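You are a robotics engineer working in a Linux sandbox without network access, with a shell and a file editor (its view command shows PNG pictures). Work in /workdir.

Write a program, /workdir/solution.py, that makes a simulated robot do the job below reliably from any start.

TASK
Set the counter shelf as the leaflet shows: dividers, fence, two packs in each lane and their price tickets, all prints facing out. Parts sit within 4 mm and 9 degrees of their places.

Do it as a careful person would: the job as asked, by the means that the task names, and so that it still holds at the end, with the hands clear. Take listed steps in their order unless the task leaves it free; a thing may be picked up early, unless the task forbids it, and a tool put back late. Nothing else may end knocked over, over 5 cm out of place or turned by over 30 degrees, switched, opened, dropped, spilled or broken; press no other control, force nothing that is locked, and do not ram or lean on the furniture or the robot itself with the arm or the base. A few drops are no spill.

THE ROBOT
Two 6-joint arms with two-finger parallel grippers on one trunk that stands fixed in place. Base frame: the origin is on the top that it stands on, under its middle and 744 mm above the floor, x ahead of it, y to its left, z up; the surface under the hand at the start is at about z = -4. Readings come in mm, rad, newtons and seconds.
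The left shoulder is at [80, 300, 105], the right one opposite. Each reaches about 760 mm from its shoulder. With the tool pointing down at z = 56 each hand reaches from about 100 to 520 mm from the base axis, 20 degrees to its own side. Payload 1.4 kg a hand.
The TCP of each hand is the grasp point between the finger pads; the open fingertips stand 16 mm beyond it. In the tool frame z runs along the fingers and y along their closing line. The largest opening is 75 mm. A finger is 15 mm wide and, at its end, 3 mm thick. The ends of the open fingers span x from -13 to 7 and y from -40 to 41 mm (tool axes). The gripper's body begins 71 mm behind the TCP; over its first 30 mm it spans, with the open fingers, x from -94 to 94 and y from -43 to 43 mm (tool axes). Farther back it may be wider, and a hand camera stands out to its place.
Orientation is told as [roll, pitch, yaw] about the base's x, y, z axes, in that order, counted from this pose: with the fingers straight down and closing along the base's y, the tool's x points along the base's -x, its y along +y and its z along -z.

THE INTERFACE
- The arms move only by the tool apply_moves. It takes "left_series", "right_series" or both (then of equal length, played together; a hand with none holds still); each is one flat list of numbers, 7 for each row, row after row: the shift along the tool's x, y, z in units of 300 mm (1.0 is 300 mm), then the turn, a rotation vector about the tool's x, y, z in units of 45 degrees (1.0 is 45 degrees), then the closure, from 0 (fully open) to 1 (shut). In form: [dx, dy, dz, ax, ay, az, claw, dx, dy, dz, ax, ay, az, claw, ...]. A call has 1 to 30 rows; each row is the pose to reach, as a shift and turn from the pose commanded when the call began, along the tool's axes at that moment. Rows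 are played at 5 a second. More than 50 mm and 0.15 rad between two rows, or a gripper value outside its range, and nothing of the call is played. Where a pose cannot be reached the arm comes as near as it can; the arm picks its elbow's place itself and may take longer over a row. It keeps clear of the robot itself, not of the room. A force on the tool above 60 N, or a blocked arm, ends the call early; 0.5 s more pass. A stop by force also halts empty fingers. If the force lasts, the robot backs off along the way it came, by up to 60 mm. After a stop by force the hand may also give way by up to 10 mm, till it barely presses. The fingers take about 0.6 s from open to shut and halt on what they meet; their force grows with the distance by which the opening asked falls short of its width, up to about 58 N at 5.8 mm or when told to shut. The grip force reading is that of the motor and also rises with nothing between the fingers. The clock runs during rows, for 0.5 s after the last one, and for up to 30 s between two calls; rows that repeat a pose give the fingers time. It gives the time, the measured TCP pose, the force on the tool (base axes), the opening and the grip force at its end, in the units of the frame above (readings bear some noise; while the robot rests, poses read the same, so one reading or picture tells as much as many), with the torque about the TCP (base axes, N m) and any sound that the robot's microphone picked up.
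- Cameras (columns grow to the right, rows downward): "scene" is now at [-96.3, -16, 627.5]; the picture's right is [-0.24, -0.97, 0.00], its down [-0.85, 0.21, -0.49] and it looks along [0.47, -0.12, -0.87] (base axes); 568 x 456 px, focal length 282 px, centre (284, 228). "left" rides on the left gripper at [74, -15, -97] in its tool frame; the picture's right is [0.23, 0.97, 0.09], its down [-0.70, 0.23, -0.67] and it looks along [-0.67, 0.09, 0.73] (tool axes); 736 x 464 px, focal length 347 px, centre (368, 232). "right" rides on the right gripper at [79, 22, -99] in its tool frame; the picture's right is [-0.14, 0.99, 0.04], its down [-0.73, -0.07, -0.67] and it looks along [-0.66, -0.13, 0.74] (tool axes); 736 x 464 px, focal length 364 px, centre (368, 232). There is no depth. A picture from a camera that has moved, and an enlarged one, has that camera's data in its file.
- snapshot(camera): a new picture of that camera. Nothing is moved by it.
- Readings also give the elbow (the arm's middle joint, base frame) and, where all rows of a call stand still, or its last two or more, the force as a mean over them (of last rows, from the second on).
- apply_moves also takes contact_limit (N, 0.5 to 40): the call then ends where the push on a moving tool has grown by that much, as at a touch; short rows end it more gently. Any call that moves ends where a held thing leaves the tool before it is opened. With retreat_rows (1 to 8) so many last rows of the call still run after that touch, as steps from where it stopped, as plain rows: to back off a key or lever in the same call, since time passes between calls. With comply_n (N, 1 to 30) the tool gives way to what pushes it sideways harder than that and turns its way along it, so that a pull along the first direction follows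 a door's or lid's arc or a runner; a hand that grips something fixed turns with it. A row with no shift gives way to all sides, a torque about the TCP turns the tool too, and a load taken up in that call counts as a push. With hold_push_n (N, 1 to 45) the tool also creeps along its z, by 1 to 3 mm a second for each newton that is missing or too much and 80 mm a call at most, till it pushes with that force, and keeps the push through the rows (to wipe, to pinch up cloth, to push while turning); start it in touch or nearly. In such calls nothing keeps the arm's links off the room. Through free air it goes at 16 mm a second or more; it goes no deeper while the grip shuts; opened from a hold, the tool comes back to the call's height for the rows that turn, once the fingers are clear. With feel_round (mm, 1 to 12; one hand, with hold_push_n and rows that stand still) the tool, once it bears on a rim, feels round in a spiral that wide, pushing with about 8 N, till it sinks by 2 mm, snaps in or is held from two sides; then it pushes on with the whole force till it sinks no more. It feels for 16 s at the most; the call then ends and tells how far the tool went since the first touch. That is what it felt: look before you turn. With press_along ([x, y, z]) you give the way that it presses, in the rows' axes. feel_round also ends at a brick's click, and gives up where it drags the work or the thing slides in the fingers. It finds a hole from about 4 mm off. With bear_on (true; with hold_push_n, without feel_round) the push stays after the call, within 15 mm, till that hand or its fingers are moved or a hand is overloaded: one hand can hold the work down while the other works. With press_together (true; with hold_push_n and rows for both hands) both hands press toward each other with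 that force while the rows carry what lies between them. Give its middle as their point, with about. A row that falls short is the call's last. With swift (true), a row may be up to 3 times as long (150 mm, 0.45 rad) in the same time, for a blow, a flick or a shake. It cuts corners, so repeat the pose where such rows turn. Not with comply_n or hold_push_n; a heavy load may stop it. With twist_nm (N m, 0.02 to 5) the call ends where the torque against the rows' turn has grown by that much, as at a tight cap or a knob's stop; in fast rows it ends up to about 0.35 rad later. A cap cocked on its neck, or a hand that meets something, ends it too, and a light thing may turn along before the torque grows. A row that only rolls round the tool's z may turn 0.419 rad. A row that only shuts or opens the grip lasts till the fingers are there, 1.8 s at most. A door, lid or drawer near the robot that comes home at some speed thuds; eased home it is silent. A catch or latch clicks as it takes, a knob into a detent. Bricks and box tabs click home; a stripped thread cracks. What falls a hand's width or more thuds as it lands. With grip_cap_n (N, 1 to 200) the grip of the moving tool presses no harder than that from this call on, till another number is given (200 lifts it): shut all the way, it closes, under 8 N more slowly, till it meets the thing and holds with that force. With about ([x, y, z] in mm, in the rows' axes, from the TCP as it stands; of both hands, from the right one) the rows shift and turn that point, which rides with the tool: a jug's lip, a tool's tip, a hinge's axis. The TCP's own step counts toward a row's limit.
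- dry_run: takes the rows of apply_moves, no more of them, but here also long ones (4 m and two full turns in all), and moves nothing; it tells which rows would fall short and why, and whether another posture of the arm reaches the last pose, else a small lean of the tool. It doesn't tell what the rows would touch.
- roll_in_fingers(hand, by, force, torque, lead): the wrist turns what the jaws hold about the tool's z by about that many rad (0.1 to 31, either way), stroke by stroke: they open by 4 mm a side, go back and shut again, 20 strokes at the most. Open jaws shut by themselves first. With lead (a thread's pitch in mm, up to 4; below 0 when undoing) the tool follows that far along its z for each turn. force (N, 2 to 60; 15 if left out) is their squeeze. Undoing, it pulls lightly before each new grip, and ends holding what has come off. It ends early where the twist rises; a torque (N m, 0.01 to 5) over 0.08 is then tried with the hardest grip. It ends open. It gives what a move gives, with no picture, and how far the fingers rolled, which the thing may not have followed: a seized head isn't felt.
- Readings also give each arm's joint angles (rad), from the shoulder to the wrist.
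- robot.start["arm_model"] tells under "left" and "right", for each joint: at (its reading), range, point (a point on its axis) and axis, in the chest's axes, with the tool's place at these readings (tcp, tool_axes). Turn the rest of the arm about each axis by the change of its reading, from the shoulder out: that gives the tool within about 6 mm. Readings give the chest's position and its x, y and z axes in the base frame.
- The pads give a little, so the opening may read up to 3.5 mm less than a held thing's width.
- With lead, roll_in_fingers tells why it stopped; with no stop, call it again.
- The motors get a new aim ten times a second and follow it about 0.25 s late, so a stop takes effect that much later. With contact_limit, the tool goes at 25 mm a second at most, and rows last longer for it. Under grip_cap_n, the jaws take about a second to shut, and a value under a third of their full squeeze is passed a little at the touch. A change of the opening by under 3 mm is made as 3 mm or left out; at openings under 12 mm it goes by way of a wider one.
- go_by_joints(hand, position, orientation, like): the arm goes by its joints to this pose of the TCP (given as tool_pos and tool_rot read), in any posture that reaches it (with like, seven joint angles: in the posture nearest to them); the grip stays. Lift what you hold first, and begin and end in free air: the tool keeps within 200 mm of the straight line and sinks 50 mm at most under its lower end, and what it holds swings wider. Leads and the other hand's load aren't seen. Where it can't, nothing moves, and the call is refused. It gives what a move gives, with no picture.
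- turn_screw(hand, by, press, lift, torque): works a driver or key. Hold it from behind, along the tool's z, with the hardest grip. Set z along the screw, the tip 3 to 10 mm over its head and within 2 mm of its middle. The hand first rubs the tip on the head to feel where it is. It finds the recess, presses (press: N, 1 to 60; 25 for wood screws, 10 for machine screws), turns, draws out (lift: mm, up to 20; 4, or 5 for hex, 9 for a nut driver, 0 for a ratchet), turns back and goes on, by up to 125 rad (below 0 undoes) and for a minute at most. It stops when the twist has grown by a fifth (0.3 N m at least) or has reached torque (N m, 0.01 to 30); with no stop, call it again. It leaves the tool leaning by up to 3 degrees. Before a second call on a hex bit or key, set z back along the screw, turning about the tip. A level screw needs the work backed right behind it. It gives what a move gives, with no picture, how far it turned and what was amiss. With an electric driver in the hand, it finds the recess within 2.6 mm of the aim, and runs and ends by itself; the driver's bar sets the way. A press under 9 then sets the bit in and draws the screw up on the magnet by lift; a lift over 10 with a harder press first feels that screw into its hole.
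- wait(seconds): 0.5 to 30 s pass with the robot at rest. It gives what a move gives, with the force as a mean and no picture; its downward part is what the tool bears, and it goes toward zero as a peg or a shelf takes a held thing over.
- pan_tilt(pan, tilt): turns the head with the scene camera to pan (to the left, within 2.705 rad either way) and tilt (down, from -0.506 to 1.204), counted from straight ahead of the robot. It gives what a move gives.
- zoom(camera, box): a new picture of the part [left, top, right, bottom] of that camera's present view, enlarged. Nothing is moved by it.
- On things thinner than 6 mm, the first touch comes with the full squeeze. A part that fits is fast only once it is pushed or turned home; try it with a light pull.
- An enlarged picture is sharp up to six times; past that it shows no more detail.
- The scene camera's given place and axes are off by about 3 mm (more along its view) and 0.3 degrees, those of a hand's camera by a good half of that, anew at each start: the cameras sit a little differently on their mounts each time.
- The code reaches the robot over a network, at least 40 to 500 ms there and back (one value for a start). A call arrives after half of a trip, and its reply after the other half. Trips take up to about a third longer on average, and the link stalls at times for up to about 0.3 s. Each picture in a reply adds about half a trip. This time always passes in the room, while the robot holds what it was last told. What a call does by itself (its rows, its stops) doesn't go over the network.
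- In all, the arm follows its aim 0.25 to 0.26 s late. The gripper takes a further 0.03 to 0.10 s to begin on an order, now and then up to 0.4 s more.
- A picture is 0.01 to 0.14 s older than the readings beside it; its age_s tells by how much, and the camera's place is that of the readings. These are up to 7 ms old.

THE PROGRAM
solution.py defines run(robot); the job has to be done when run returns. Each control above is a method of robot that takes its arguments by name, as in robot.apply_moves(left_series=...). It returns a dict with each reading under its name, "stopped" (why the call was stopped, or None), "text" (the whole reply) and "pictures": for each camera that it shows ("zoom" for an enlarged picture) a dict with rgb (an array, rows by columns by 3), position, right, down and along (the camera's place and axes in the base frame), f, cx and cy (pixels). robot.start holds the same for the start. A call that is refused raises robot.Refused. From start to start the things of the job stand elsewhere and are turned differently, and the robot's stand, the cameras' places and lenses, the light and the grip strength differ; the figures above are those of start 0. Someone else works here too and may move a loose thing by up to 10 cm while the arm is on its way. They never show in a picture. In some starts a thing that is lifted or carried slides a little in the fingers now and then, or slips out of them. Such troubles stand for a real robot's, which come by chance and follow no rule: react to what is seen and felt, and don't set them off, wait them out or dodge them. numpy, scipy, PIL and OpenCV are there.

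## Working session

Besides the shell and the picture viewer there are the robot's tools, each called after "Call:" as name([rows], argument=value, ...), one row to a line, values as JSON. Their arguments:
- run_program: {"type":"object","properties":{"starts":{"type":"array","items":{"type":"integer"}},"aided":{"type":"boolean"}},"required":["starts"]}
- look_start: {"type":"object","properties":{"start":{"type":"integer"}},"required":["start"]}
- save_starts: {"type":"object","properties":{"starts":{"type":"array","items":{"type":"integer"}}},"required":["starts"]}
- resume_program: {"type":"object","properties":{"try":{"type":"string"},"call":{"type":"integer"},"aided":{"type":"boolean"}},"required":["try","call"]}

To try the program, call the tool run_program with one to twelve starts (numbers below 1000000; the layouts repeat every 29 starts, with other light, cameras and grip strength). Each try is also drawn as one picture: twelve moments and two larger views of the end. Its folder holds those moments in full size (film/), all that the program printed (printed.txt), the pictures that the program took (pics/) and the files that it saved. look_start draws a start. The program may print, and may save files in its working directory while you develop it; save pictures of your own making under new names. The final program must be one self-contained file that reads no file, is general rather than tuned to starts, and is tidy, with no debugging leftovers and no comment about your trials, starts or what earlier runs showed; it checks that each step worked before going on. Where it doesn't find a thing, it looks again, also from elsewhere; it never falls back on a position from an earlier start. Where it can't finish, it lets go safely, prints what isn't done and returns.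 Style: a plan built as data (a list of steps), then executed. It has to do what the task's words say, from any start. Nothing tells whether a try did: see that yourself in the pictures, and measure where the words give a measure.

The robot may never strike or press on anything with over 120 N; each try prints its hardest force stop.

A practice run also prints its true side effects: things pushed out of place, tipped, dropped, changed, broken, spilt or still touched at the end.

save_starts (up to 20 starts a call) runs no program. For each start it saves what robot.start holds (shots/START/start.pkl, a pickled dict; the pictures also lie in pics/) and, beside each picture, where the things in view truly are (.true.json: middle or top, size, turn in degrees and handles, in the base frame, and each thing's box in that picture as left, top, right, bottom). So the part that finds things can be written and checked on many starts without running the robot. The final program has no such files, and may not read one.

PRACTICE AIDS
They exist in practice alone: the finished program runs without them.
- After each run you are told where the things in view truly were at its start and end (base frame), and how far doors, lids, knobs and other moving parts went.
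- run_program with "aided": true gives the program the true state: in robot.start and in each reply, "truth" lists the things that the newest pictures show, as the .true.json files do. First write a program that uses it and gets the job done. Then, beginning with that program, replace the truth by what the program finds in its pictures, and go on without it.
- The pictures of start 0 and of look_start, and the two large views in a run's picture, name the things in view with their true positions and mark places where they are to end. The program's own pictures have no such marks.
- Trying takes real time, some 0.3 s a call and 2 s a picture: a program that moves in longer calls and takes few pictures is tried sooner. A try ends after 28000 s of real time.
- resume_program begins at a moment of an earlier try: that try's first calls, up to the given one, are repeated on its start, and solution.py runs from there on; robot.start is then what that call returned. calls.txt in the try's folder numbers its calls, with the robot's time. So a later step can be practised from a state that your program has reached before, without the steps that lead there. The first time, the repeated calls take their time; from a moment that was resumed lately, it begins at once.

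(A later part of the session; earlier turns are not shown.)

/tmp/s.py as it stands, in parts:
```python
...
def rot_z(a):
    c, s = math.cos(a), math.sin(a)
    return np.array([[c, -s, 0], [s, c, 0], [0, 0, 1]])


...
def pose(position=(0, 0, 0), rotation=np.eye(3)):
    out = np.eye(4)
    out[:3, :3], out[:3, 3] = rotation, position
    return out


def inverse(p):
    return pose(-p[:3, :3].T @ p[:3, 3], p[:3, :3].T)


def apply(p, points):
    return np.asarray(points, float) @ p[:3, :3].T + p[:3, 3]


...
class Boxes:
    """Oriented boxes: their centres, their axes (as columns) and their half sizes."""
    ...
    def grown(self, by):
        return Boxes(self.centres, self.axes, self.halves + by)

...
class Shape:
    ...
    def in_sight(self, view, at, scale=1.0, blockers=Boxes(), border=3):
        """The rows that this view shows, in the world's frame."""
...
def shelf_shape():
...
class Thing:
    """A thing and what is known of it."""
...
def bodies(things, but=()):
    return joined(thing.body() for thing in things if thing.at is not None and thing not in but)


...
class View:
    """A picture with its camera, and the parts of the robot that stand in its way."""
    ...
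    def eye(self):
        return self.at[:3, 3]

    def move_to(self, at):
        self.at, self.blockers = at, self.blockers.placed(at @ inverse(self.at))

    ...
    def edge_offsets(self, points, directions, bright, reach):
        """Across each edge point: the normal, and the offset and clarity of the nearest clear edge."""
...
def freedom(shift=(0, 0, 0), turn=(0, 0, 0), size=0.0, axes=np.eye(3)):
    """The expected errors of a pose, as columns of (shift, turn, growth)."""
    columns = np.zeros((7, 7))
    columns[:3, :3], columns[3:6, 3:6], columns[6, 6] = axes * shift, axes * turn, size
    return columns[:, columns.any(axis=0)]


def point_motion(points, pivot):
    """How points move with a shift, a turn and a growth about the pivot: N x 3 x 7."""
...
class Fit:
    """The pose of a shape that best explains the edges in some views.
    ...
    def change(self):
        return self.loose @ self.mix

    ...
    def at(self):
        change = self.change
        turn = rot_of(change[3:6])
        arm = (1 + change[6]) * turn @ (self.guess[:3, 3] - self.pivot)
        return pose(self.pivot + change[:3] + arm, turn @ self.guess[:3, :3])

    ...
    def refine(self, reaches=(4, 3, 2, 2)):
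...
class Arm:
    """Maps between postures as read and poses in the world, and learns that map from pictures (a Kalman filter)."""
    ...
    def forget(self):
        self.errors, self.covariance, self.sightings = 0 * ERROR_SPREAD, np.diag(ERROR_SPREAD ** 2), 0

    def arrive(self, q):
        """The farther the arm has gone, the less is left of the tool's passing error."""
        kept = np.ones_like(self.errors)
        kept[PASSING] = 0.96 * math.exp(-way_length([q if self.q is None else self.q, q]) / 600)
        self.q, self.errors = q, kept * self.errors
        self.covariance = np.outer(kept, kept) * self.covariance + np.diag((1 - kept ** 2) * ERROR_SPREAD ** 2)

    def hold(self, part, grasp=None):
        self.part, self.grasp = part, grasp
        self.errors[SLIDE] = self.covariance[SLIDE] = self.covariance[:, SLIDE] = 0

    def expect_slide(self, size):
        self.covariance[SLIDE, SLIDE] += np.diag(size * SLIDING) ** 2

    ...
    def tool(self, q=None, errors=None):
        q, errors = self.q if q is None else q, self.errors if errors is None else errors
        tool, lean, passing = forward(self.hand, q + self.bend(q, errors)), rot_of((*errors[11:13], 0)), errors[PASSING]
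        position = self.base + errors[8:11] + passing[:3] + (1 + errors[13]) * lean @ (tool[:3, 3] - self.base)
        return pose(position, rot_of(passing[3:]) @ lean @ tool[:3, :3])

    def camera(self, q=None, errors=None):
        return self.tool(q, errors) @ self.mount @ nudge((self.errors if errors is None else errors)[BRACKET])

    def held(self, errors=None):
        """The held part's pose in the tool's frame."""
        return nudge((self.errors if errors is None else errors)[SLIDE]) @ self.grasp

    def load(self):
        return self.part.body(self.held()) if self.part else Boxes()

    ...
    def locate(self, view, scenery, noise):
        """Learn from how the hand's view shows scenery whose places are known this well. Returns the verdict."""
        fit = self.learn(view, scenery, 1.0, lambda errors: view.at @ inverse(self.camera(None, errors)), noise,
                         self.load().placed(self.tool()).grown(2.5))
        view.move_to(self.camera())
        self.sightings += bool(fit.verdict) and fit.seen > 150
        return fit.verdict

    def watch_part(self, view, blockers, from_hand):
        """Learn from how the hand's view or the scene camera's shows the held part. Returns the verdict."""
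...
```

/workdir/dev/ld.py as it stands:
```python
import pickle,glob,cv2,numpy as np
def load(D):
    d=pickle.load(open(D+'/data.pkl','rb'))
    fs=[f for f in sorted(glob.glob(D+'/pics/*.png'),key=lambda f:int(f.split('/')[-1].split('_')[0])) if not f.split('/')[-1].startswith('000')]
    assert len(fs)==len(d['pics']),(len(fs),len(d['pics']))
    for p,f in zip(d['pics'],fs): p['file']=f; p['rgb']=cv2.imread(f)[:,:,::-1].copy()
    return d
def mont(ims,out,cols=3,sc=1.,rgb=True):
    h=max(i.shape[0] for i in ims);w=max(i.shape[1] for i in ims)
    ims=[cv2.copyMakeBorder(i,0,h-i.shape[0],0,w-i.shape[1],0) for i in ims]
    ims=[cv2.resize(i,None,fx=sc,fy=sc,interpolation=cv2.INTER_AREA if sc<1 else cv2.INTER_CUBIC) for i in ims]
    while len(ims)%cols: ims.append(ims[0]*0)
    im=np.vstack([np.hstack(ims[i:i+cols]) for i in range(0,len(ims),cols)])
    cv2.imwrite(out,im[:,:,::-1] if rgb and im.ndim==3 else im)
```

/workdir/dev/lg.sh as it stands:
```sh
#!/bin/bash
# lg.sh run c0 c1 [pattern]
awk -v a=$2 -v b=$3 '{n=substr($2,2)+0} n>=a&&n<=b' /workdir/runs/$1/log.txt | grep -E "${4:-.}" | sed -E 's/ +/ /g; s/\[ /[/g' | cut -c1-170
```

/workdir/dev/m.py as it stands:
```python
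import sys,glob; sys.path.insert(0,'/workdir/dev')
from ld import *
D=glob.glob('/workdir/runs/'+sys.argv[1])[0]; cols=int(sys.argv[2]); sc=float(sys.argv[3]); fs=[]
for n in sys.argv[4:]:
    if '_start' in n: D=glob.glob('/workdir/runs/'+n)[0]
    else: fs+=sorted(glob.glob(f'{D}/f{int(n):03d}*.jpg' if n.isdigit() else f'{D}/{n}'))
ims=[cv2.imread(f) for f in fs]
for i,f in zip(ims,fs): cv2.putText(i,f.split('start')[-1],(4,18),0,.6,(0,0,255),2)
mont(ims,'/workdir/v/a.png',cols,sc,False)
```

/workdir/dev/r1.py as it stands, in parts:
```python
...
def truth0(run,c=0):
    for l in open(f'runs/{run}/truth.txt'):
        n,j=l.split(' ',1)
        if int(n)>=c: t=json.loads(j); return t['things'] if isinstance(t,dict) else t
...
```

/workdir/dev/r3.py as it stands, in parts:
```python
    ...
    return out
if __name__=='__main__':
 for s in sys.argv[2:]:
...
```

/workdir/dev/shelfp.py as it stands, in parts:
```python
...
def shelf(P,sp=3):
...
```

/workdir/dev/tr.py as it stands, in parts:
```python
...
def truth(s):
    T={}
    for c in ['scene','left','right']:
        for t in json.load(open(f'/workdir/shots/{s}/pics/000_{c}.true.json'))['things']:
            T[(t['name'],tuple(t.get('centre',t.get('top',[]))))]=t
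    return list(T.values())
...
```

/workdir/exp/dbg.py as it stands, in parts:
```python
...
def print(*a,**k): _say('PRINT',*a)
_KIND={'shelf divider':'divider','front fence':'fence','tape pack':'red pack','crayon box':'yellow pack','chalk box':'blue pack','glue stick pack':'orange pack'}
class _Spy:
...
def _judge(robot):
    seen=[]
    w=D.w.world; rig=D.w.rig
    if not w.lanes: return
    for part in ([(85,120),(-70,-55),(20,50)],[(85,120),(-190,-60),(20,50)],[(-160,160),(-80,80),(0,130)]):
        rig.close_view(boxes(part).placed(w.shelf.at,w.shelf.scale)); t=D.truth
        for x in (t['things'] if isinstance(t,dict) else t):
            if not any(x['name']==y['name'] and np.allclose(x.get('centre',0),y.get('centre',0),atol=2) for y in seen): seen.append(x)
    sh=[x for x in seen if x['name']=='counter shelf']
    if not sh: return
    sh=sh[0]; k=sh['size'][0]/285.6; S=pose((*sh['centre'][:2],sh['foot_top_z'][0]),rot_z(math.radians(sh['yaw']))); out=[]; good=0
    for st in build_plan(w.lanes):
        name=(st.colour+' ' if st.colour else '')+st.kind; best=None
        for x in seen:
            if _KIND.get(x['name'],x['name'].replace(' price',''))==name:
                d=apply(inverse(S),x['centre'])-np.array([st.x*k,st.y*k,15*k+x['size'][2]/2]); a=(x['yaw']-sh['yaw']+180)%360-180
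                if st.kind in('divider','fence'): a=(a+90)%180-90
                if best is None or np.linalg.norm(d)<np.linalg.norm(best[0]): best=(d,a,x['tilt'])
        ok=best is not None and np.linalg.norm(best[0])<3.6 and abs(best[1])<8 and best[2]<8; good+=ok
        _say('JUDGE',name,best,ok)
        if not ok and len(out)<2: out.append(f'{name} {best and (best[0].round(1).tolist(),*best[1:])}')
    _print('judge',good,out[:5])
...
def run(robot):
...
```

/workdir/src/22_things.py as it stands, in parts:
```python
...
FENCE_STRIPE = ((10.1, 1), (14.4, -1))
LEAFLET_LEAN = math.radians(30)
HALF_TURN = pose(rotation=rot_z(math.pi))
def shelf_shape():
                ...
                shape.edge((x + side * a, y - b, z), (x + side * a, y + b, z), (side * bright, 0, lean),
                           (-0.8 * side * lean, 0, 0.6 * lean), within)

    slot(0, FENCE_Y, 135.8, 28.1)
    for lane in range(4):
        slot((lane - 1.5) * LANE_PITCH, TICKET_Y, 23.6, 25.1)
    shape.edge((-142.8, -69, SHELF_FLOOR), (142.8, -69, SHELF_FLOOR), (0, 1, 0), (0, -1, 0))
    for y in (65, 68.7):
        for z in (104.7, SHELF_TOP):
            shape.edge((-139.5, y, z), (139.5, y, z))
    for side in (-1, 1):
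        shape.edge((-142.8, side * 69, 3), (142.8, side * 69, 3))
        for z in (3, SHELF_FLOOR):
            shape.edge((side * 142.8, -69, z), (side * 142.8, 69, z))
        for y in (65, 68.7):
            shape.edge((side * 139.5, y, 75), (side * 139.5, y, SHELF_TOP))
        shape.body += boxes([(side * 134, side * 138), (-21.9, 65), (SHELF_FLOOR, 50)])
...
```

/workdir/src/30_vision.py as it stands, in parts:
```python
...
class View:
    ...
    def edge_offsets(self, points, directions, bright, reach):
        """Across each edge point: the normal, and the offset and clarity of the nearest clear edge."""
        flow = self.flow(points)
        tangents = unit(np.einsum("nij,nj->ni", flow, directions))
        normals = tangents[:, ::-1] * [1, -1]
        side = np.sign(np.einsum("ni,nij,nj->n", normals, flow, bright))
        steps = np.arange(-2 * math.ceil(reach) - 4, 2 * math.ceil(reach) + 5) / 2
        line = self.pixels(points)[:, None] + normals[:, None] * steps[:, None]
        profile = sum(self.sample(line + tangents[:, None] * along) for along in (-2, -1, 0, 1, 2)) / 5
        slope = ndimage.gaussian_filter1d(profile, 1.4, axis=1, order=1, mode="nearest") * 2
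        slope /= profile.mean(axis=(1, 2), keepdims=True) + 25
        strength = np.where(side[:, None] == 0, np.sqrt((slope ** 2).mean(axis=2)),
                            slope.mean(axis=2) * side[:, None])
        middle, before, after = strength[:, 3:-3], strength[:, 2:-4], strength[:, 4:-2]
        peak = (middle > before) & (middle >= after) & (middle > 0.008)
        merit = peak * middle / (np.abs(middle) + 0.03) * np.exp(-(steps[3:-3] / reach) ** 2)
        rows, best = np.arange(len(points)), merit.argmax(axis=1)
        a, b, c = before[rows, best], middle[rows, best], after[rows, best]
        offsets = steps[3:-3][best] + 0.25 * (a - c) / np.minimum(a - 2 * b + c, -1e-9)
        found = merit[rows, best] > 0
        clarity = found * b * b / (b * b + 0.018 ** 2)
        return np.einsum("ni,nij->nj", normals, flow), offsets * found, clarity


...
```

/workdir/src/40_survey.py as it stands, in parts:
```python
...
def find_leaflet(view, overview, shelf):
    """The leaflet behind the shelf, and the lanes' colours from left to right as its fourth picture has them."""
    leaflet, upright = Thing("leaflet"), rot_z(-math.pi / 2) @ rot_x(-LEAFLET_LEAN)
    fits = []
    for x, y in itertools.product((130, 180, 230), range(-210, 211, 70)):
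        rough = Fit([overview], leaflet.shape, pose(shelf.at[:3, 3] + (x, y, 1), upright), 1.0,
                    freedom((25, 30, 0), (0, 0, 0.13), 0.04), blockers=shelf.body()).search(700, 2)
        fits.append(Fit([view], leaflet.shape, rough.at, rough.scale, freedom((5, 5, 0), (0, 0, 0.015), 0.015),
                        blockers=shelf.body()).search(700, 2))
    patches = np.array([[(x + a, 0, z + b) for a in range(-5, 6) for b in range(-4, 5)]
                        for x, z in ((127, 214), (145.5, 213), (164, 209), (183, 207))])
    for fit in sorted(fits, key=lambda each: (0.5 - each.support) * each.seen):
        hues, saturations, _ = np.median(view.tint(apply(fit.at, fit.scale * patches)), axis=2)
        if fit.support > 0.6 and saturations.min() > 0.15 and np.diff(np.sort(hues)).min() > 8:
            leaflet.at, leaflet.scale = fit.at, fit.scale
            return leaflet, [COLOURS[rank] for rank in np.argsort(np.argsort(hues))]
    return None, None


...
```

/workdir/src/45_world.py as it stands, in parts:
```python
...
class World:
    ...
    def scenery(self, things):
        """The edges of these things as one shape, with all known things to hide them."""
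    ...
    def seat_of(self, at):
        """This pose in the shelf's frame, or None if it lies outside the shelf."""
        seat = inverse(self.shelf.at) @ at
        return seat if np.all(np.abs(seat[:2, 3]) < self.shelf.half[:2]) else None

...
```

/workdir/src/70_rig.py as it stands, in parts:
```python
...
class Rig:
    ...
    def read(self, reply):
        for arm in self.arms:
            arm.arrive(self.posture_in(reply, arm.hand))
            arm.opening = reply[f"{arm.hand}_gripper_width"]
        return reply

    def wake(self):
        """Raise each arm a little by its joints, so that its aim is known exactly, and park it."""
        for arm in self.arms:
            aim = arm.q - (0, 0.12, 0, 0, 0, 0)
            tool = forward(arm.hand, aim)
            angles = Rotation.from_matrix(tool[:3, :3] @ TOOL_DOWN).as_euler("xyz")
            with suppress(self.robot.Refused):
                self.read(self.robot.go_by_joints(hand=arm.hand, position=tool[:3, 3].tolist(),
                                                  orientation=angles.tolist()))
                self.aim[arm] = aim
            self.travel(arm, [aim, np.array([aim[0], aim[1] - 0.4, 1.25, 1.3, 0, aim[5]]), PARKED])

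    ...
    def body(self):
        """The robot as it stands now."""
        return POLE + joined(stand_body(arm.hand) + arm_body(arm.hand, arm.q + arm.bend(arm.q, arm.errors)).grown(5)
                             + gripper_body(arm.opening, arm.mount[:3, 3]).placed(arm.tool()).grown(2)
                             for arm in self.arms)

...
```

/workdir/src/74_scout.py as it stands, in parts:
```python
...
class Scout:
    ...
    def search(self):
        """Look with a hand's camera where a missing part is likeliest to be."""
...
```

View /workdir/v/a.png

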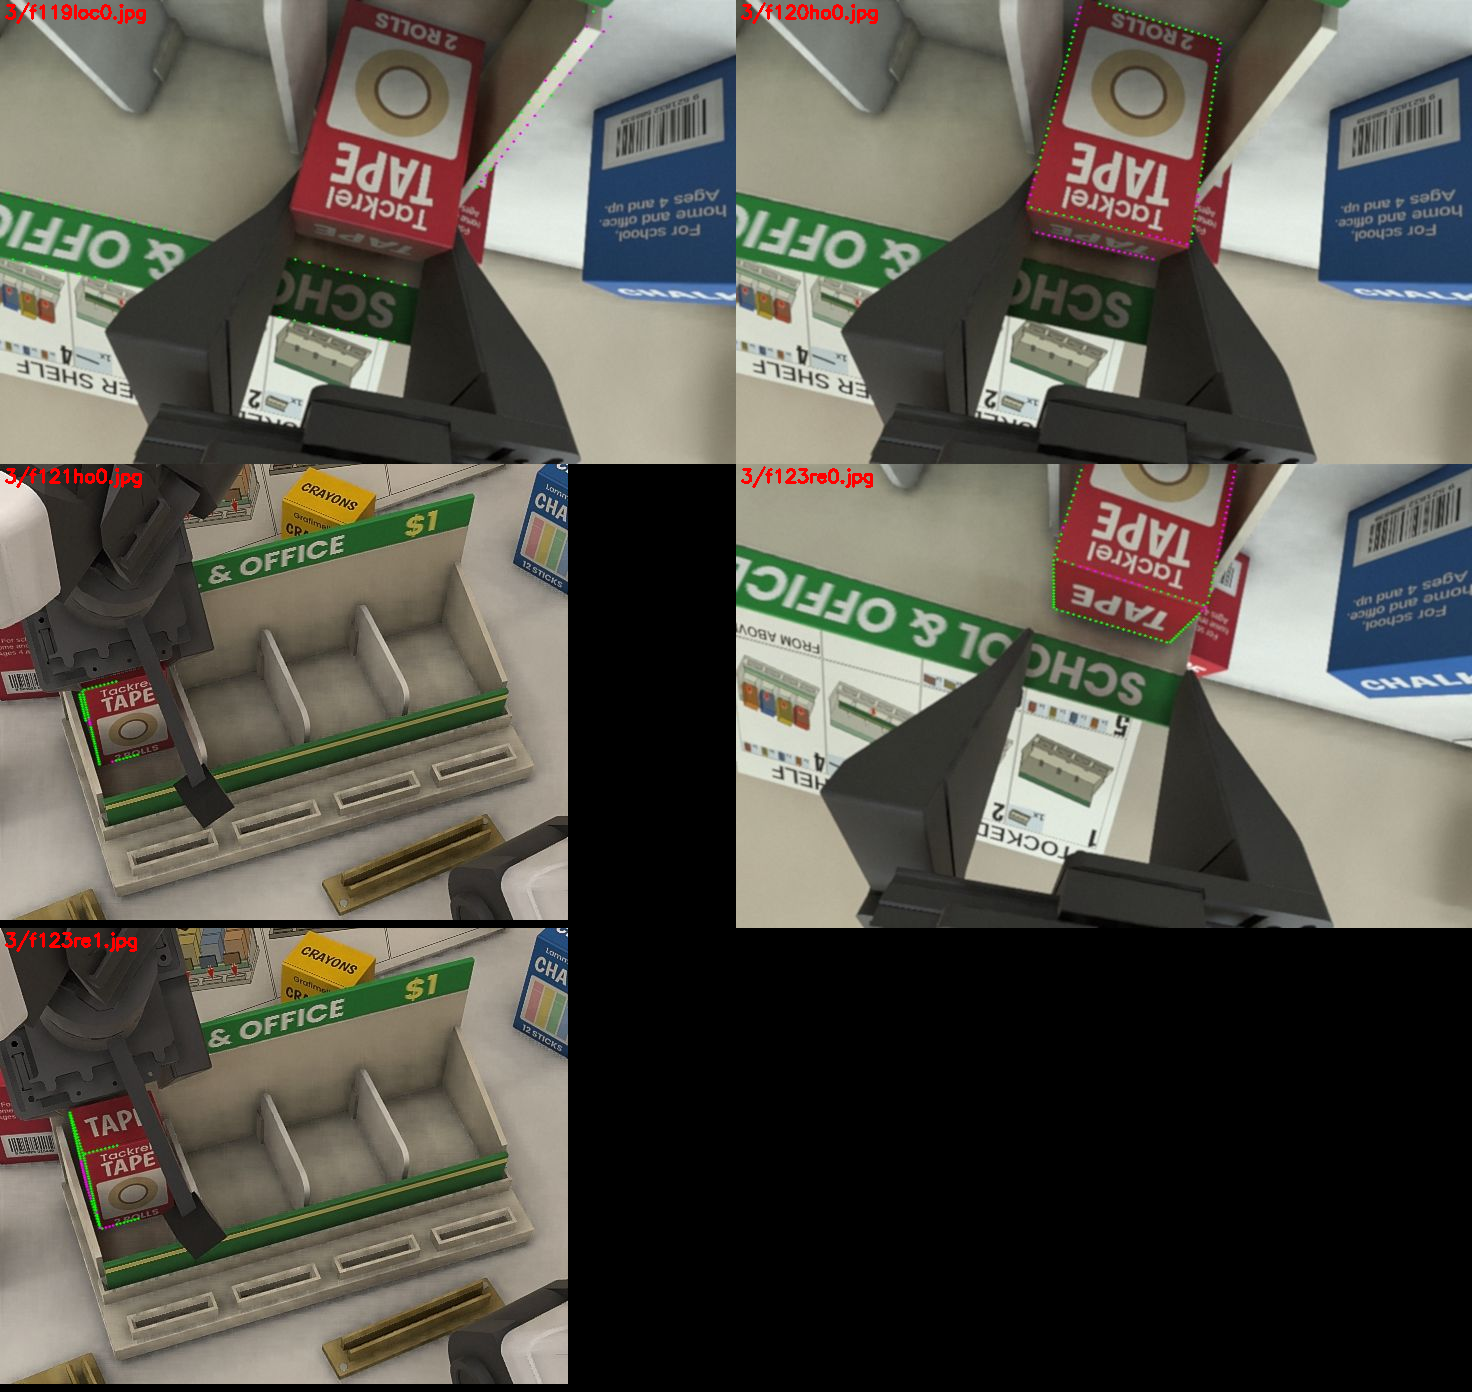

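```bash
cd /workdir && ls runs/026_start3 | grep -v '^f[0-9]'; ls runs/026_start3/pics | head -8; ls runs/026_start3/pics | wc -l; mkdir -p dev/old/src_026 && cp src/*.py dev/old/src_026/ && cat > dev/replay.py <<'EOF'
"""replay.py srcdir run... : replays a run through its own sources and stores the filter's events"""
import sys,glob,pickle,json,os,cv2,numpy as np
os.chdir('/workdir')
for f in sorted(glob.glob(sys.argv[1]+'/*.py')): exec(compile(open(f).read(),f,'exec'))
class Fake:
    class Refused(Exception): pass
    def __init__(s,run):
        s.R=[]; f=open(f'runs/{run}/replies.pkl','rb')
        try:
            while 1: s.R.append(pickle.load(f))
        except EOFError: pass
        s.F=sorted(glob.glob(f'runs/{run}/pics/*.png'),key=lambda f:int(f.split('/')[-1].split('_')[0]))[3:]; s.n=0
        p=f'runs/{run}/start.pkl'; s.start=pickle.load(open(p if os.path.exists(p) else f"shots/{run.split('start')[1]}/start.pkl",'rb'))
    def __getattr__(s,name):
        def g(**k):
            s.n,n,k0,r,P=s.R.pop(0); assert n==name,(s.n,n,name)
            for c,p in P.items():
                p['file']=s.F.pop(0); assert c in p['file'],(c,p['file']); p['rgb']=cv2.imread(p['file'])[:,:,::-1]
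            return {**r,'pictures':P}
        return g
B=lambda b:(b.centres,b.axes,b.halves)
def W(): return [(t.kind,t.colour,t.at,t.scale,t.seat is not None) for t in S['w'].world.known]
def V(v): return (v.pic,v.at,B(v.blockers))
def pre(cls,name,fn):
    f=getattr(cls,name)
    def g(s,*a,**k): fn(s,*a,**k); return f(s,*a,**k)
    setattr(cls,name,g)
S={}
def ev(*a): S['E'].append((S['r'].n,*a))
pre(View,'__init__',lambda s,p,*a,**k:setattr(s,'pic',{a:b for a,b in p.items() if a!='rgb'}))
pre(Worker,'__init__',lambda s,*a:S.update(w=s))
pre(Arm,'arrive',lambda s,q:ev('arrive',s.hand,q,s.opening))
pre(Arm,'forget',lambda s:ev('forget',s.hand,s.mount))
pre(Arm,'hold',lambda s,p,g=None:ev('hold',s.hand,p and (p.kind,p.colour,p.scale),g))
pre(Arm,'expect_slide',lambda s,z:ev('slide',s.hand,z))
pre(Arm,'locate',lambda s,v,sc,noise,*a:ev('locate',s.hand,V(v),W(),noise))
pre(Arm,'watch_part',lambda s,v,b,h:ev('part',s.hand,V(v),W(),h))
for name in sys.argv[2:]:
    S.update(E=[],r=Fake(name))
    try: run(S['r'])
    except AssertionError as e: print('diverged',e)
    pickle.dump(S['E'],open(f'runs/{name}/events.pkl','wb')); print(name,S['r'].n,len(S['E']))
EOF
export OMP_NUM_THREADS=1 OPENBLAS_NUM_THREADS=1; (python dev/replay.py dev/old/src_026 026_start3 026_start2 & python dev/replay.py dev/old/src_026 026_start5 026_start10; wait) 2>&1 | tail -20
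```

```text
calls.txt
film
film.png
log.txt
pics
printed.txt
replies.pkl
solution.py
truth.txt
000_left.json
000_left.png
000_right.json
000_right.png
000_scene.json
000_scene.png
011_zoom.json
011_zoom.png
926
Setback: the shelf has been moved.
Setback: the blue pack faces the other way.
The shelf is set as the leaflet shows.
026_start5 792 1351
The shelf is set as the leaflet shows.
026_start10 696 1183
Setback: the right arm stopped: stopped in row 2 (right hand): the held thing left the tool; the commanded pose is now the measured one.
The orange pack has slipped out of the fingers.
The shelf is set as the leaflet shows.
026_start3 856 1357
The shelf is set as the leaflet shows.
026_start2 745 1258
```

```bash
cd /workdir && cat > dev/ek.py <<'EOF'
from lib import *
import json,functools,pickle
KIND={'shelf divider':'divider','front fence':'fence','tape pack':'red pack','crayon box':'yellow pack','chalk box':'blue pack','glue stick pack':'orange pack'}
@functools.lru_cache(8)
def rgb(f): return cv2.imread(f)[:,:,::-1].copy()
def mkview(v): return View({**v[0],'rgb':rgb(v[0]['file'])},v[1],Boxes(*v[2]))
@functools.cache
def _th(k,c): return Thing(k,c)
def mkthing(k,c,at,scale):
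    t=Thing.__new__(Thing); t.__dict__.update(_th(k,c).__dict__); t.at,t.scale=at,scale; return t
def mkworld(L):
    W=World.__new__(World); T=[mkthing(*e[:4]) for e in L]; W.shelf,W.leaflet=T[:2]; W.sign=T[2] if T[2].kind=='sign' else _th('sign',None)
    W.parts=[t for t in T[2:] if t.kind!='sign']
    for t,e in zip(T,L): t.seat=inverse(W.shelf.at)@t.at if e[4] else None
    return W
def events(run): return pickle.load(open(f'runs/{run}/events.pkl','rb'))
def truths(run):
    out={}; sh=None
    for l in open(f'runs/{run}/truth.txt'):
        n,j=l.split(' ',1); t=json.loads(j); t=t['things'] if isinstance(t,dict) else t
        sh=next((x for x in t if x['name']=='counter shelf' and 'centre' in x),sh); out[int(n)]=(sh,t)
    return out
def err(tr,W,part,at):
    sh,t=tr; c=[x for x in t if 'centre' in x and KIND.get(x['name'],x['name'].replace(' price',''))==str(part)]
    if not c: return None
    k=sh['size'][0]/285.6; S=pose((*sh['centre'][:2],sh['centre'][2]-64*k),rot_z(math.radians(sh['yaw'])))
    mine=(inverse(W.shelf.at)@at)[:3,3]*k/W.shelf.scale
    d=min((mine-apply(inverse(S),x['centre']) for x in c),key=np.linalg.norm)
    return d if np.linalg.norm(d)<25 else None
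RUNS=['026_start2','026_start3','026_start5','026_start10']
EOF
cat > dev/b1.py <<'EOF'
from ek import *
sh=shelf_shape(); R=sh.rows; brk=np.r_[True,(np.abs(np.diff(R[:,3:],axis=0)).max(1)>1e-9)|(np.linalg.norm(np.cross(np.diff(R[:,:3],axis=0),R[1:,3:6]),axis=1)>1e-6)|(np.linalg.norm(np.diff(R[:,:3],axis=0),axis=1)>7)]
eid=np.cumsum(brk)-1; NE=eid.max()+1
H=np.zeros((3*NE,3*NE)); g=np.zeros(3*NE); cnt=np.zeros(NE); sup=np.zeros(NE); nv=0
for run in RUNS:
    seen=set()
    for e in events(run):
        if e[1] in('locate','part') and e[3][0]['file'] not in seen:
            seen.add(e[3][0]['file'])
            if len(seen)%(2 if e[1]=='locate' else 9): continue
            v=mkview(e[3]); W=mkworld(e[4]); s=W.shelf; B=bodies(W.known,[s]).grown(1)
            if len(sh.in_sight(v,s.at,s.scale,B))<250: continue
            f=Fit([v],sh,s.at,s.scale,freedom((3,3,3),(.01,)*3),blockers=B).search(500,1)
            if f.support<.55: continue
            rows=sh.in_sight(v,f.at,s.scale,B); loc=apply(inverse(f.at),rows[:,:3])/s.scale
            idx=np.argmin(((loc[:,None]-R[None,:,:3])**2).sum(2),1); E=eid[idx]
            a,o,c=v.edge_offsets(rows[:,:3],rows[:,3:6],rows[:,6:9],4); w=rows[:,14]*c/(1+(o/2.5)**2)**2
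            Jp=np.einsum('ni,nij->nj',a,point_motion(rows[:,:3],f.at[:3,3]))[:,:6]; J=np.zeros((len(o),3*NE)); al=a@f.at[:3,:3]
            for k in range(3): J[np.arange(len(o)),3*E+k]=al[:,k]
            K=np.linalg.inv(Jp.T@(Jp*w[:,None])+np.diag([.01]*3+[1e3]*3)); C=J.T@(Jp*w[:,None])
            H+=J.T@(J*w[:,None])-C@K@C.T; g+=J.T@(w*o)-C@K@(Jp.T@(w*o)); np.add.at(cnt,E,1); np.add.at(sup,E,c*np.exp(-(o/1.2)**2)); nv+=1
P=np.linalg.inv(H/10+np.eye(3*NE)/1.0); d=(P@g/10).reshape(-1,3); print(nv,'views')
for i in range(NE):
    r=R[eid==i]
    if i>=60 or i<12 and np.abs(d[i]).max()>.15 or np.abs(d[i]).max()>.35: print(i,r[0,:3].round(1),r[-1,:3].round(1),d[i],int(cnt[i]),round(sup[i]/max(cnt[i],1),2))
EOF
time python dev/b1.py | sed -E 's/ +/ /g'
```

```text
110 views
1 [-140. -33.6 28.1] [-140. -23.6 28.1] [-0.21 0. 0.25] 177 0.47
7 [137.6 -30.7 28.1] [137.6 -26.5 28.1] [ 0.17 -0. 0.08] 89 0.92
8 [-133. -31. 24.9] [133. -31. 24.9] [ 0. -0.2 -0.09] 542 0.55
9 [-135.8 -29.8 24.9] [-135.8 -27.4 24.9] [ 0.01 0. -0.16] 46 0.67
11 [135.8 -29.8 24.9] [135.8 -27.4 24.9] [-0.02 -0. 0.15] 40 0.8
60 [-139.8 -69. 15. ] [139.8 -69. 15. ] [0. 0.02 0.05] 1572 0.86
61 [-136.6 65. 104.7] [136.6 65. 104.7] [-0. 0.33 -0.38] 1606 0.88
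62 [-136.6 65. 128. ] [136.6 65. 128. ] [ 0. -0.12 -0.12] 2049 0.79
63 [-136.6 68.7 104.7] [136.6 68.7 104.7] [ 0. -0.1 0.04] 522 0.96
64 [-136.6 68.7 128. ] [136.6 68.7 128. ] [-0. -0.12 -0.15] 1856 0.76
65 [-139.8 -69. 3. ] [139.8 -69. 3. ] [-0. 0.15 -0.23] 1891 0.86
66 [-142.8 -67.2 3. ] [-142.8 67.2 3. ] [-0.11 -0. -0.07] 1066 0.76
67 [-142.8 -67.2 15. ] [-142.8 67.2 15. ] [0.05 0. 0.04] 1309 0.7
68 [-139.5 65. 76.8] [-139.5 65. 126.2] [-0.2 0.08 -0. ] 483 0.72
69 [-139.5 68.7 76.8] [-139.5 68.7 126.2] [ 0.03 -0.04 -0. ] 332 0.8
70 [-134. -20.2 50.5] [-134. 63.3 74.5] [ 0.05 -0.03 0.11] 1027 0.94
71 [-134. -21.9 29.8] [-134. -21.9 48.2] [-0.03 -0.13 -0. ] 208 0.86
72 [-138. -20.2 50.5] [-138. 63.3 74.5] [ 0.03 0.04 -0.13] 1019 0.58
73 [-138. -21.9 29.8] [-138. -21.9 48.2] [ 0.09 -0.18 -0. ] 246 0.84
74 [-139.8 69. 3. ] [139.8 69. 3. ] [ 0. -0.12 0.12] 618 0.91
75 [142.8 -67.2 3. ] [142.8 67.2 3. ] [-0.05 0. -0.24] 808 0.74
76 [142.8 -67.2 15. ] [142.8 67.2 15. ] [-0.02 0. 0.21] 1306 0.69
77 [139.5 65. 76.8] [139.5 65. 126.2] [ 0.18 0.05 -0. ] 491 0.77
78 [139.5 68.7 76.8] [139.5 68.7 126.2] [ 0.19 -0.22 0. ] 242 0.77
79 [134. -20.2 50.5] [134. 63.3 74.5] [ 0.01 -0. 0.02] 1337 0.88
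80 [134. -21.9 29.8] [134. -21.9 48.2] [ 0.08 -0.11 0. ] 168 0.63
81 [138. -20.2 50.5] [138. 63.3 74.5] [-0.05 -0.03 0.1 ] 1361 0.48
82 [138. -21.9 29.8] [138. -21.9 48.2] [-0.02 -0.07 -0. ] 265 0.86
real	0m12.404s
user	0m23.806s
sys	0m0.176s
```

```bash
cd /workdir && cat > dev/b2.py <<'EOF'
from ek import *
for run in RUNS:
    seen=set(); VV=[]; M={'left':[],'right':[]}
    for e in events(run):
        if e[1]=='locate' and e[3][0]['file'] not in seen and e[0]>60:
            seen.add(e[3][0]['file'])
            v=mkview(e[3]); W=mkworld(e[4]); s=W.shelf; B=bodies(W.known,[s]).grown(1)
            if len(s.shape.in_sight(v,s.at,s.scale,B))<250 or len(W.leaflet.shape.in_sight(v,W.leaflet.at,W.leaflet.scale,s.body()))<60: continue
            f=Fit([v],s.shape,s.at,s.scale,freedom((3,3,3),(.015,)*3),blockers=B).search(500,1)
            if f.support<.6: continue
            M[e[2]].append(f.change[:6]*[1,1,1,1e3,1e3,1e3])
            v.move_to(s.at@inverse(f.at)@v.at); v.blockers+=bodies(W.known,[W.leaflet]); VV.append(v)
    L=W.leaflet
    f=Fit(VV[::max(1,len(VV)//12)],L.shape,L.at,L.scale,freedom((8,8,8),(.03,)*3,.02)).refine((8,6,4,3,3,2,2,2))
    print(run,len(VV),round(f.support,2),f.change*[1,1,1,1e3,1e3,1e3,100],round(L.scale,3),round(s.scale,3),L.at[:3,3])
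    for h in M: print('  ',h,len(M[h]),np.mean(M[h],0),np.std(M[h],0)) if M[h] else 0
EOF
time python dev/b2.py | sed -E 's/ +/ /g'
```

```text
026_start2 47 0.62 [-2.17 1.12 1.66 -4.82 -3.02 -4.68 0.1 ] 1.08 0.936 [ 551.48 -134.89 -3. ]
 left 1 [ 5.37 -5.92 0.51 9.36 4.64 8.82] [0. 0. 0. 0. 0. 0.]
 right 46 [-0.1 0.12 -0.22 -0.36 0.77 0.31] [0.71 0.78 0.5 2.63 2.35 2.12]
026_start3 16 0.61 [-3.68 1.09 4.44 -5.67 -3.55 0.11 -0.59] 1.005 1.019 [ 473.31 -353.29 -3. ]
 left 7 [ 0.82 -0.12 0.84 0.23 -0.44 3.37] [3.51 1.29 1.58 2.95 5.29 4.36]
 right 9 [-0.15 -0.15 -0.21 -0.39 3. 0.95] [0.61 3.1 0.74 3.26 1.39 3.18]
026_start5 13 0.7 [-3.2 -1.97 3.38 -3.29 3.15 2.36 -0.33] 0.95 0.992 [551.18 135.03 -3. ]
 left 8 [ 0.28 0.42 -0.18 1.38 3.07 1.82] [0.43 0.74 0.6 1.61 1.4 1.82]
 right 5 [-0.88 -1.11 -0.38 -0.59 -2.11 1.92] [ 2.93 2.47 1.17 2.71 5.42 12.35]
026_start10 13 0.75 [-4.52 0.16 3.85 -0.5 1.61 0.77 -0.85] 0.999 0.956 [525.19 -19.11 -3. ]
 right 13 [0.9 0.89 0.19 0.08 1.53 0.07] [1.56 2.35 1.02 3.02 1.63 1.72]
real	0m14.533s
user	0m23.670s
sys	0m0.395s
```

```bash
cd /workdir && sed -i 's/for z in (104.7, SHELF_TOP)/for z in (104.4, SHELF_TOP)/' src/22_things.py && sed -i 's/pose(shelf.at\[:3, 3\] + (x, y, 1), upright)/pose(shelf.at[:3, 3] + (x, y, LEAFLET_FOOT), upright)/' src/40_survey.py && sed -i 's/^LEAFLET_LEAN = math.radians(30)/LEAFLET_LEAN, LEAFLET_FOOT = math.radians(30), 4.5/' src/22_things.py && cat > dev/e1.py <<'EOF'
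from ek import *
def rerun(run,opt,show=None):
    T=truths(run); A={}; out=[]; hv=None; eye=np.array(json.load(open(f'runs/{run}/pics/000_scene.json'))['position']); bad=0
    for e in events(run):
        n,kind,h=e[:3]
        if kind=='forget':
            if h in A: A[h].forget()
            else: A[h]=Arm(h,e[3])
        a=A[h]
        if kind=='arrive': a.arrive(e[3])
        if kind=='hold': a.hold(e[3] and mkthing(*e[3][:2],None,e[3][2]),e[4])
        if kind=='slide': a.expect_slide(e[3])
        if kind in('locate','part'):
            W=mkworld(e[4])
            if 'L' in opt and run<'027':
                g=(eye[2]-.5)/(eye[2]+3); W.leaflet.at=pose(eye+g*(W.leaflet.at[:3,3]-eye),W.leaflet.at[:3,:3]); W.leaflet.scale*=g
        if kind=='locate':
            if e[5]>1: hv=mkview(e[3]); hv.move_to(a.camera())
            if e[5]>1: things=[t for t in W.known if not('N' in opt and a.sightings>=5 and t.kind in('leaflet','sign'))]
            else: things=[W.shelf]+[p for p in W.parts if p.seat is not None and ('P' in opt and p.kind!='pack' or 'Q' in opt)]
            bad+=a.locate(hv,W.scenery(things),e[5]*(2 if '2' in opt else 1))is False
        if kind=='part':
            r=a.watch_part(hv if e[5] else mkview(e[3]),bodies(W.known),e[5]); bad+=r is False
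            if not e[5]:
                at=a.tool()@a.held(); d=err(T[n],W,a.part,at)
                if d is not None: out.append((n,a.part.kind,W.seat_of(at) is not None,d))
    return out,bad,A
def report(tag,out):
    o=tag
    for name,sel in(('pack',lambda k,s:s and k=='pack'),('plate',lambda k,s:s and k!='pack'),('tablez',lambda k,s:not s)):
        D=np.array([d for n,k,s,d in out if sel(k,s)]); D=D[:,2:] if name=='tablez' else D
        o+=f' {name} rms{np.sqrt((D**2).mean(0)).round(1)} max{np.abs(D).max(0).round(1)}'
    print(o,flush=True)
if __name__=='__main__':
  for opt in sys.argv[1].split(','):
    for run in sys.argv[2:] or RUNS:
        out,bad,A=rerun(run,opt); report(f'{opt} {run[9:]} bad{bad} lean{[round(a.errors[12]*1000) for a in A.values()]}',out)
EOF
export OMP_NUM_THREADS=1 OPENBLAS_NUM_THREADS=1; time (python dev/e1.py 0,L >/tmp/a 2>&1 & python dev/e1.py LN,LP > /tmp/b 2>&1; wait; cat /tmp/a /tmp/b)
```

```text
0 2 bad0 lean[-10, -14] pack rms[0.5 0.9 1.3] max[1.2 2.1 5. ] plate rms[0.5 0.6 0.9] max[1.1 1.3 2.8] tablez rms[0.5] max[1.1]
0 3 bad0 lean[-3, -11] pack rms[0.5 1.3 0.6] max[1.  3.4 1.7] plate rms[0.5 0.9 1.4] max[1.  1.7 3.3] tablez rms[0.9] max[2.]
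0 5 bad1 lean[-12, -7] pack rms[0.4 1.  0.7] max[0.9 1.8 1.9] plate rms[0.5 0.6 1.8] max[1.1 1.7 4.5] tablez rms[1.] max[1.4]
0 10 bad4 lean[-5, -5] pack rms[0.5 1.  0.7] max[1.1 2.4 1.9] plate rms[0.6 2.3 0.8] max[1.2 5.3 2. ] tablez rms[0.4] max[0.6]
L 2 bad0 lean[-11, -14] pack rms[0.4 0.9 1.3] max[0.8 1.8 4.6] plate rms[0.5 0.6 0.9] max[1.1 1.3 2.8] tablez rms[0.4] max[0.7]
L 3 bad0 lean[-2, -11] pack rms[0.4 1.1 0.5] max[1.  2.9 1.3] plate rms[0.5 1.2 1.3] max[1.1 2.7 3.1] tablez rms[1.1] max[2.2]
L 5 bad1 lean[-12, -7] pack rms[0.4 1.3 0.7] max[0.9 2.7 1.9] plate rms[0.5 0.6 1.9] max[1.1 1.7 4.5] tablez rms[0.8] max[1.3]
L 10 bad3 lean[-6, -5] pack rms[0.5 1.1 0.7] max[1.1 2.9 1.9] plate rms[0.6 2.  0.8] max[1.1 4.9 1.7] tablez rms[0.3] max[0.5]
LN 2 bad0 lean[-11, -14] pack rms[0.4 0.9 1.4] max[0.9 2.1 5.1] plate rms[0.5 0.6 0.9] max[1.1 1.3 2.8] tablez rms[0.4] max[0.7]
LN 3 bad0 lean[-3, -11] pack rms[0.4 0.8 0.4] max[1.  1.7 1.1] plate rms[0.5 1.1 1.3] max[1.1 2.7 3.2] tablez rms[1.1] max[1.9]
LN 5 bad1 lean[-12, -7] pack rms[0.4 1.  0.7] max[0.9 1.8 1.9] plate rms[0.4 0.6 1.8] max[1.  1.7 4.5] tablez rms[0.8] max[1.5]
LN 10 bad1 lean[-6, -5] pack rms[0.6 1.  0.7] max[1.1 2.7 1.9] plate rms[0.6 2.1 0.8] max[1.2 5.1 1.8] tablez rms[0.3] max[0.4]
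LP 2 bad0 lean[-11, -14] pack rms[0.4 0.9 1.3] max[0.8 1.8 4.6] plate rms[0.5 0.6 0.9] max[1.1 1.3 2.7] tablez rms[0.4] max[0.7]
LP 3 bad0 lean[-2, -11] pack rms[0.4 0.9 0.4] max[0.7 3.2 0.9] plate rms[0.5 1.4 1.3] max[1.1 2.7 3.4] tablez rms[1.] max[1.6]
LP 5 bad1 lean[-12, -7] pack rms[0.4 1.  0.6] max[1.  2.1 1.4] plate rms[0.4 0.6 1.9] max[1.  1.7 4.5] tablez rms[1.2] max[2.3]
LP 10 bad3 lean[-6, -5] pack rms[0.6 1.1 0.6] max[1.3 2.4 1.9] plate rms[0.6 1.7 0.5] max[1.2 4.4 1. ] tablez rms[0.3] max[0.5]
real	3m10.876s
user	6m15.195s
sys	0m2.895s
```

```bash
cd /workdir && cat > dev/errs.py <<'EOF'
import sys,glob,re,numpy as np
for d in sorted(glob.glob('/workdir/runs/'+sys.argv[1])):
    o=[]
    for l in open(d+'/log.txt'):
        m=re.search(r'ERR \[(.*?)\]',l)
        if 'MOVE' in l: sh="'shelf'" in l
        if m and ('hold' in l and sh or 'refit' in l and 'False ERR' not in l):
            e=np.array(m.group(1).split(),float)
            if float(sys.argv[2])<np.linalg.norm(e)<25: o.append(f"{l.split()[1]} {l.split()[2][0]}{l.split()[3][:3]}{e.tolist()}".replace(', ',','))
    print(d.split('/')[-1],*o)
EOF
python dev/errs.py '026*' 2.4; dev/lg.sh 026_start10 50 100 "MOVE|hold|part|refit|shelf" | cut -c1-150
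```

```text
026_start10 c150 hdiv[-0.0,-3.6,0.0] c153 hdiv[-0.4,-4.1,1.0] c156 hdiv[0.2,-4.5,1.2] c159 hdiv[-0.3,-4.7,1.8] c162 hdiv[-0.4,-4.7,1.8] c169 hdiv[-0.7,-5.1,1.7] c407 hpac[-0.4,-1.5,-1.9]
026_start2 c129 hdiv[0.3,-0.4,2.6] c132 hdiv[0.9,0.5,2.8] c306 hpac[-0.3,0.2,4.1] c313 hpac[0.2,-0.4,4.4] c331 hpac[1.1,2.1,1.5]
026_start3 c94 hdiv[-0.2,-2.7,0.0] c118 hdiv[-0.5,-2.5,-0.9] c130 hdiv[-0.9,-2.4,-0.1] c151 hdiv[-0.1,-1.4,-2.1] c154 hdiv[-0.8,-1.5,-2.4] c157 hdiv[-0.5,-1.4,-2.9] c160 hdiv[-0.4,-1.1,-3.1] c163 hdiv[-0.3,-0.8,-2.6] c169 hdiv[-1.0,-1.0,-2.8] c247 hpac[0.2,3.4,0.0] c251 hpac[-0.2,2.9,-0.7] c254 hpac[-0.6,2.7,-0.5] c261 hpac[0.3,2.5,-1.0] c266 hpac[0.2,2.4,-1.1] c270 rred[0.2,2.5,-1.1]
026_start5 c68 hdiv[1.0,-0.4,-4.2] c71 hdiv[-0.1,-0.3,-3.8] c74 hdiv[-0.0,-0.6,-3.8] c80 hdiv[0.3,-0.4,-4.6] c138 hdiv[0.2,-1.1,-2.7] c141 hdiv[0.4,-1.4,-2.5] c144 hdiv[0.4,-1.2,-3.2] c147 hdiv[-0.3,-1.1,-2.9] c153 hdiv[0.4,-1.7,-3.1] c438 hpac[-0.5,1.8,-1.9]
 82 c50 refit divider True #9 s0.87/96 [0.3 -0.6 0.3 -0. -0. 0. ] front 0.0 False ERR [0.7 -0.5 0.6] t0
 86 c52 refit divider True #10 s0.88/80 [0.1 0.9 0. 0. 0. 0.2] front 0.0 False ERR [-0. 0. 0.6] t0
 90 c54 refit divider True #11 s0.88/79 [-0.5 -1.2 -0.9 -0. -0. -0.1] front 0.0 False ERR [0.8 -1. -0.3] t0
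 101 c61 shelf l True #12 s0.87/610 [0.1 -0. 0.1 -0. -0.1 0.1]
 101 c61 part hand True #13 s0.64/30 [-1.2 -0.4 -0.3 -0.1 0.2 0. ]
 101 c61 part scene None #14 s0.00/0.0 [0. 0. 0. 0. 0. 0.]
 101 c61 hold divider [-3.5 -0.1 -0.2 0. -0.6 -0. ] foot [-28.9 0.9 46.7 -1. 0.3 0.1] ERR [0.1 -1.9 -0.3] t1 F [-2.7, 4.6, -1.8]
 106 c64 shelf l True #15 s0.86/565 [0.2 0.1 0. 0. -0. 0. ]
 106 c64 part hand True #16 s0.70/32 [0.2 0.1 0. 0. 0. 0. ]
 106 c64 part scene None #17 s0.00/0.0 [0. 0. 0. 0. 0. 0.]
 106 c64 hold divider [-3.3 -0.1 -0.2 0.1 -0.6 0. ] foot [-1.6 -0.2 33.5 0.1 -0.1 -0.1] ERR [-0.3 -1.5 -0.5] t1 F [2.1, -5.3, 0.3]
 110 c67 shelf l True #18 s0.85/562 [-0.5 -0.5 -0.3 0. -0. 0. ]
 110 c67 part hand True #19 s0.76/33 [0.9 0.5 0.2 0.1 -0.1 0. ]
 110 c67 part scene None #20 s0.00/0.0 [0. 0. 0. 0. 0. 0.]
 110 c67 hold divider [-2.5 -0.1 0.1 0.1 -0.5 0. ] foot [0.6 1.2 33.5 0.2 -0.1 -0.2] ERR [-0.4 -1. -0.6] t0 F [-0.9, 1.8, -0.8]
 114 c70 shelf l True #21 s0.85/565 [-0.2 -0.4 0.2 -0. -0. -0.1]
 114 c70 part hand True #22 s0.77/33 [0.2 0.1 -0. 0. 0. 0. ]
 114 c70 part scene None #23 s0.00/0.0 [0. 0. 0. 0. 0. 0.]
 114 c70 hold divider [-2.3 -0.1 0.2 0.1 -0.5 0. ] foot [0.6 0.3 33.6 -0. -0. -0. ] ERR [0.5 -1. -0.5] t0 F [-0.1, 0.7, 0.0]
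 130 c76 shelf l True #24 s0.87/477 [0.3 0.2 0.1 0. -0. 0.1]
 130 c76 part hand True #25 s0.86/33 [0. -0. 0. 0. 0. -0.]
 130 c76 part scene None #26 s0.00/0.0 [0. 0. 0. 0. 0. 0.]
 130 c76 hold divider [-2.3 -0.1 0.2 0.2 -0.6 0. ] foot [0.9 -0.1 -0.3 0.1 -0. 0. ] ERR [-0.1 -0.4 -0.4] t0 F [0.8, -2.0, 0.5]
 138 c80 shelf l True #27 s0.84/512 [0.2 -0.4 0.6 -0.1 -0. 0. ]
 138 c80 refit divider True #28 s0.80/95 [-0.2 -0. 0.2 0. 0. -0.1] front 0.0 [-65. 21.2 37. 0.1 0.1 89.9] ERR [-0.1 -0.5 -0.2] t0
 138 c82 MOVE divider ('right', 'shelf', 1.3, [214.0, 148.0], [388.0, -15.0], 'z', [0.59, 0.0, -0.81], 'y', [0.0, 1.0, 0.0])
```

```bash
cd /workdir && dev/lg.sh 026_start10 132 156 "MOVE|hold|part|refit" | cut -c1-150; dev/lg.sh 026_start5 52 71 "MOVE|hold|part|refit" | cut -c1-150;  dev/lg.sh 026_start2 300 313 "MOVE|hold|part|refit|shelf" | cut -c1-150
```

```text
 247 c133 refit divider True #54 s0.77/179 [-0.1 -0.1 -0.5 -0.1 0. -0. ] front 0.0 [0. 20.7 37.6 -0. 0. 90.1] ERR [0.7 -0.7 0.3] t0
 247 c135 MOVE divider ('right', 'shelf', 1.9, [211.0, 175.0], [416.0, -74.0], 'z', [0.41, 0.0, -0.91], 'y', [0.0, 1.0, 0.0])
 254 c139 refit divider True #56 s0.71/118 [-0.7 -0.6 0.2 0. -0. 0.2] front 0.0 False ERR [-0.2 -0.8 0.5] t0
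 258 c141 refit divider True #57 s0.56/102 [0.5 -0.1 0.5 0. 0. -0.1] front 0.0 False ERR [0.1 -0.4 0.9] t0
 263 c143 refit divider True #58 s0.77/96 [-0.2 -0. 0.4 0.1 0. -0. ] front 0.0 False ERR [0. -0.6 1.3] t0
 276 c150 part hand True #60 s0.53/56 [-1.8 -1. -2.4 0.1 -0.3 -0.2]
 276 c150 part scene True #61 s0.53/60 [-1.1 -1. 1. -0.2 0.4 -0. ]
 276 c150 hold divider [4.6 0. 1.1 0.1 0.2 0.1] foot [-28. 0. 41. -0.9 0.6 -0.5] ERR [-0. -3.6 0. ] t1 F [5.5, 4.0, 2.0]
 281 c153 part hand True #63 s0.58/57 [0.2 0.2 0.1 0.1 -0.2 -0.1]
 281 c153 part scene True #64 s0.64/59 [-0.7 -0.9 0.6 -0.1 0.3 -0. ]
 281 c153 hold divider [4.7 0.1 0.4 0.2 0.4 0.2] foot [-3.2 0.6 37. 0. 0.7 -0.1] ERR [-0.4 -4.1 1. ] t1 F [-0.3, -0.7, 0.0]
 285 c156 part hand True #66 s0.60/56 [0.1 0.2 0.1 0. -0.1 -0. ]
 285 c156 part scene True #67 s0.63/60 [-0.4 -0.6 0.4 -0.1 0.2 -0. ]
 285 c156 hold divider [4.7 0.2 -0.1 0.2 0.6 0.2] foot [-3.6 -0. 34.2 0. 1. 0.1] ERR [0.2 -4.5 1.2] t1 F [-0.2, 0.3, -1.2]
 74 c53 MOVE divider ('left', 'shelf', 4.4, [286.0, 434.0], [380.0, 180.0], 'z', [-0.21, -0.0, -0.98], 'y', [-0.0, -1.0, -0.0])
 85 c57 refit divider True #10 s0.56/118 [1.3 0.5 -0.8 -0. 0. -0.3] front 0.0 False ERR [-0.9 1. -0.5] t0
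 88 c59 refit divider True #11 s0.52/118 [0.4 0.1 -0.1 -0. 0. -0.1] front 0.0 False ERR [-1. 1.4 -0.6] t0
 92 c61 refit divider True #12 s0.31/115 [0.1 0.3 -0. -0. 0. 0. ] front 0.0 False ERR [-1.3 1.5 -0.6] t0
 102 c68 part hand True #14 s0.54/36 [-2.4 0.1 -1.9 -0.1 1.3 -0. ]
 102 c68 part scene False #15 s0.28/30 [-0.5 0.2 0.1 -0. -0. -0. ]
 102 c68 hold divider [1.3 0. 0.6 0. 1.2 -0. ] foot [27.7 2.5 49.9 1.1 -0.5 -0. ] ERR [1. -0.4 -4.2] t2 F [0.4, 0.2, 1.2]
 106 c71 part hand True #17 s0.65/35 [-0.2 0.5 0.1 0. -0.1 -0. ]
 106 c71 part scene None #18 s0.76/19 [-0.4 0.5 0.6 0. -0.1 0.1]
 106 c71 hold divider [1.5 0.2 0.5 0. 1. -0. ] foot [1.2 1.5 34.2 0.1 -0. -0.3] ERR [-0.1 -0.3 -3.8] t1 F [-2.4, -0.4, -1.1]
 597 c306 shelf r True #145 s0.77/154 [0.7 0. -0.2 0. -0.1 -0. ]
 597 c306 part hand None #146 s0.16/19 [0. 0. 0. 0. -0. 0.]
 597 c306 part scene None #147 s0.46/6 [0. -0.2 0. 0. 0. 0. ]
 597 c306 hold pack [0.6 -0. 2.5 -0.2 -0.2 0.1] foot [1. -1. 5.1 -0.3 -0.1 -0. ] ERR [-0.3 0.2 4.1] t1 F [-0.4, -0.7, 1.2]
 614 c313 shelf r True #148 s0.85/154 [0.2 0.1 -0.6 0. -0. -0. ]
 614 c313 part hand None #149 s0.18/19 [0.2 0.1 0.5 0. -0.2 -0. ]
 614 c313 part scene None #150 s0.25/4 [-0.1 -0.2 -0. -0. 0.1 0. ]
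 614 c313 hold pack [0.6 -0. 2.5 -0.2 -0.2 0.1] foot [0.9 -0.9 5.5 -1. -0.2 -0.1] ERR [0.2 -0.4 4.4] t2 F [2.3, 0.9, 4.6]
```

```bash
cd /workdir && python dev/m.py 026_start10 2 1 66 67 026_start5 12 17
```

```text
(no output)
```

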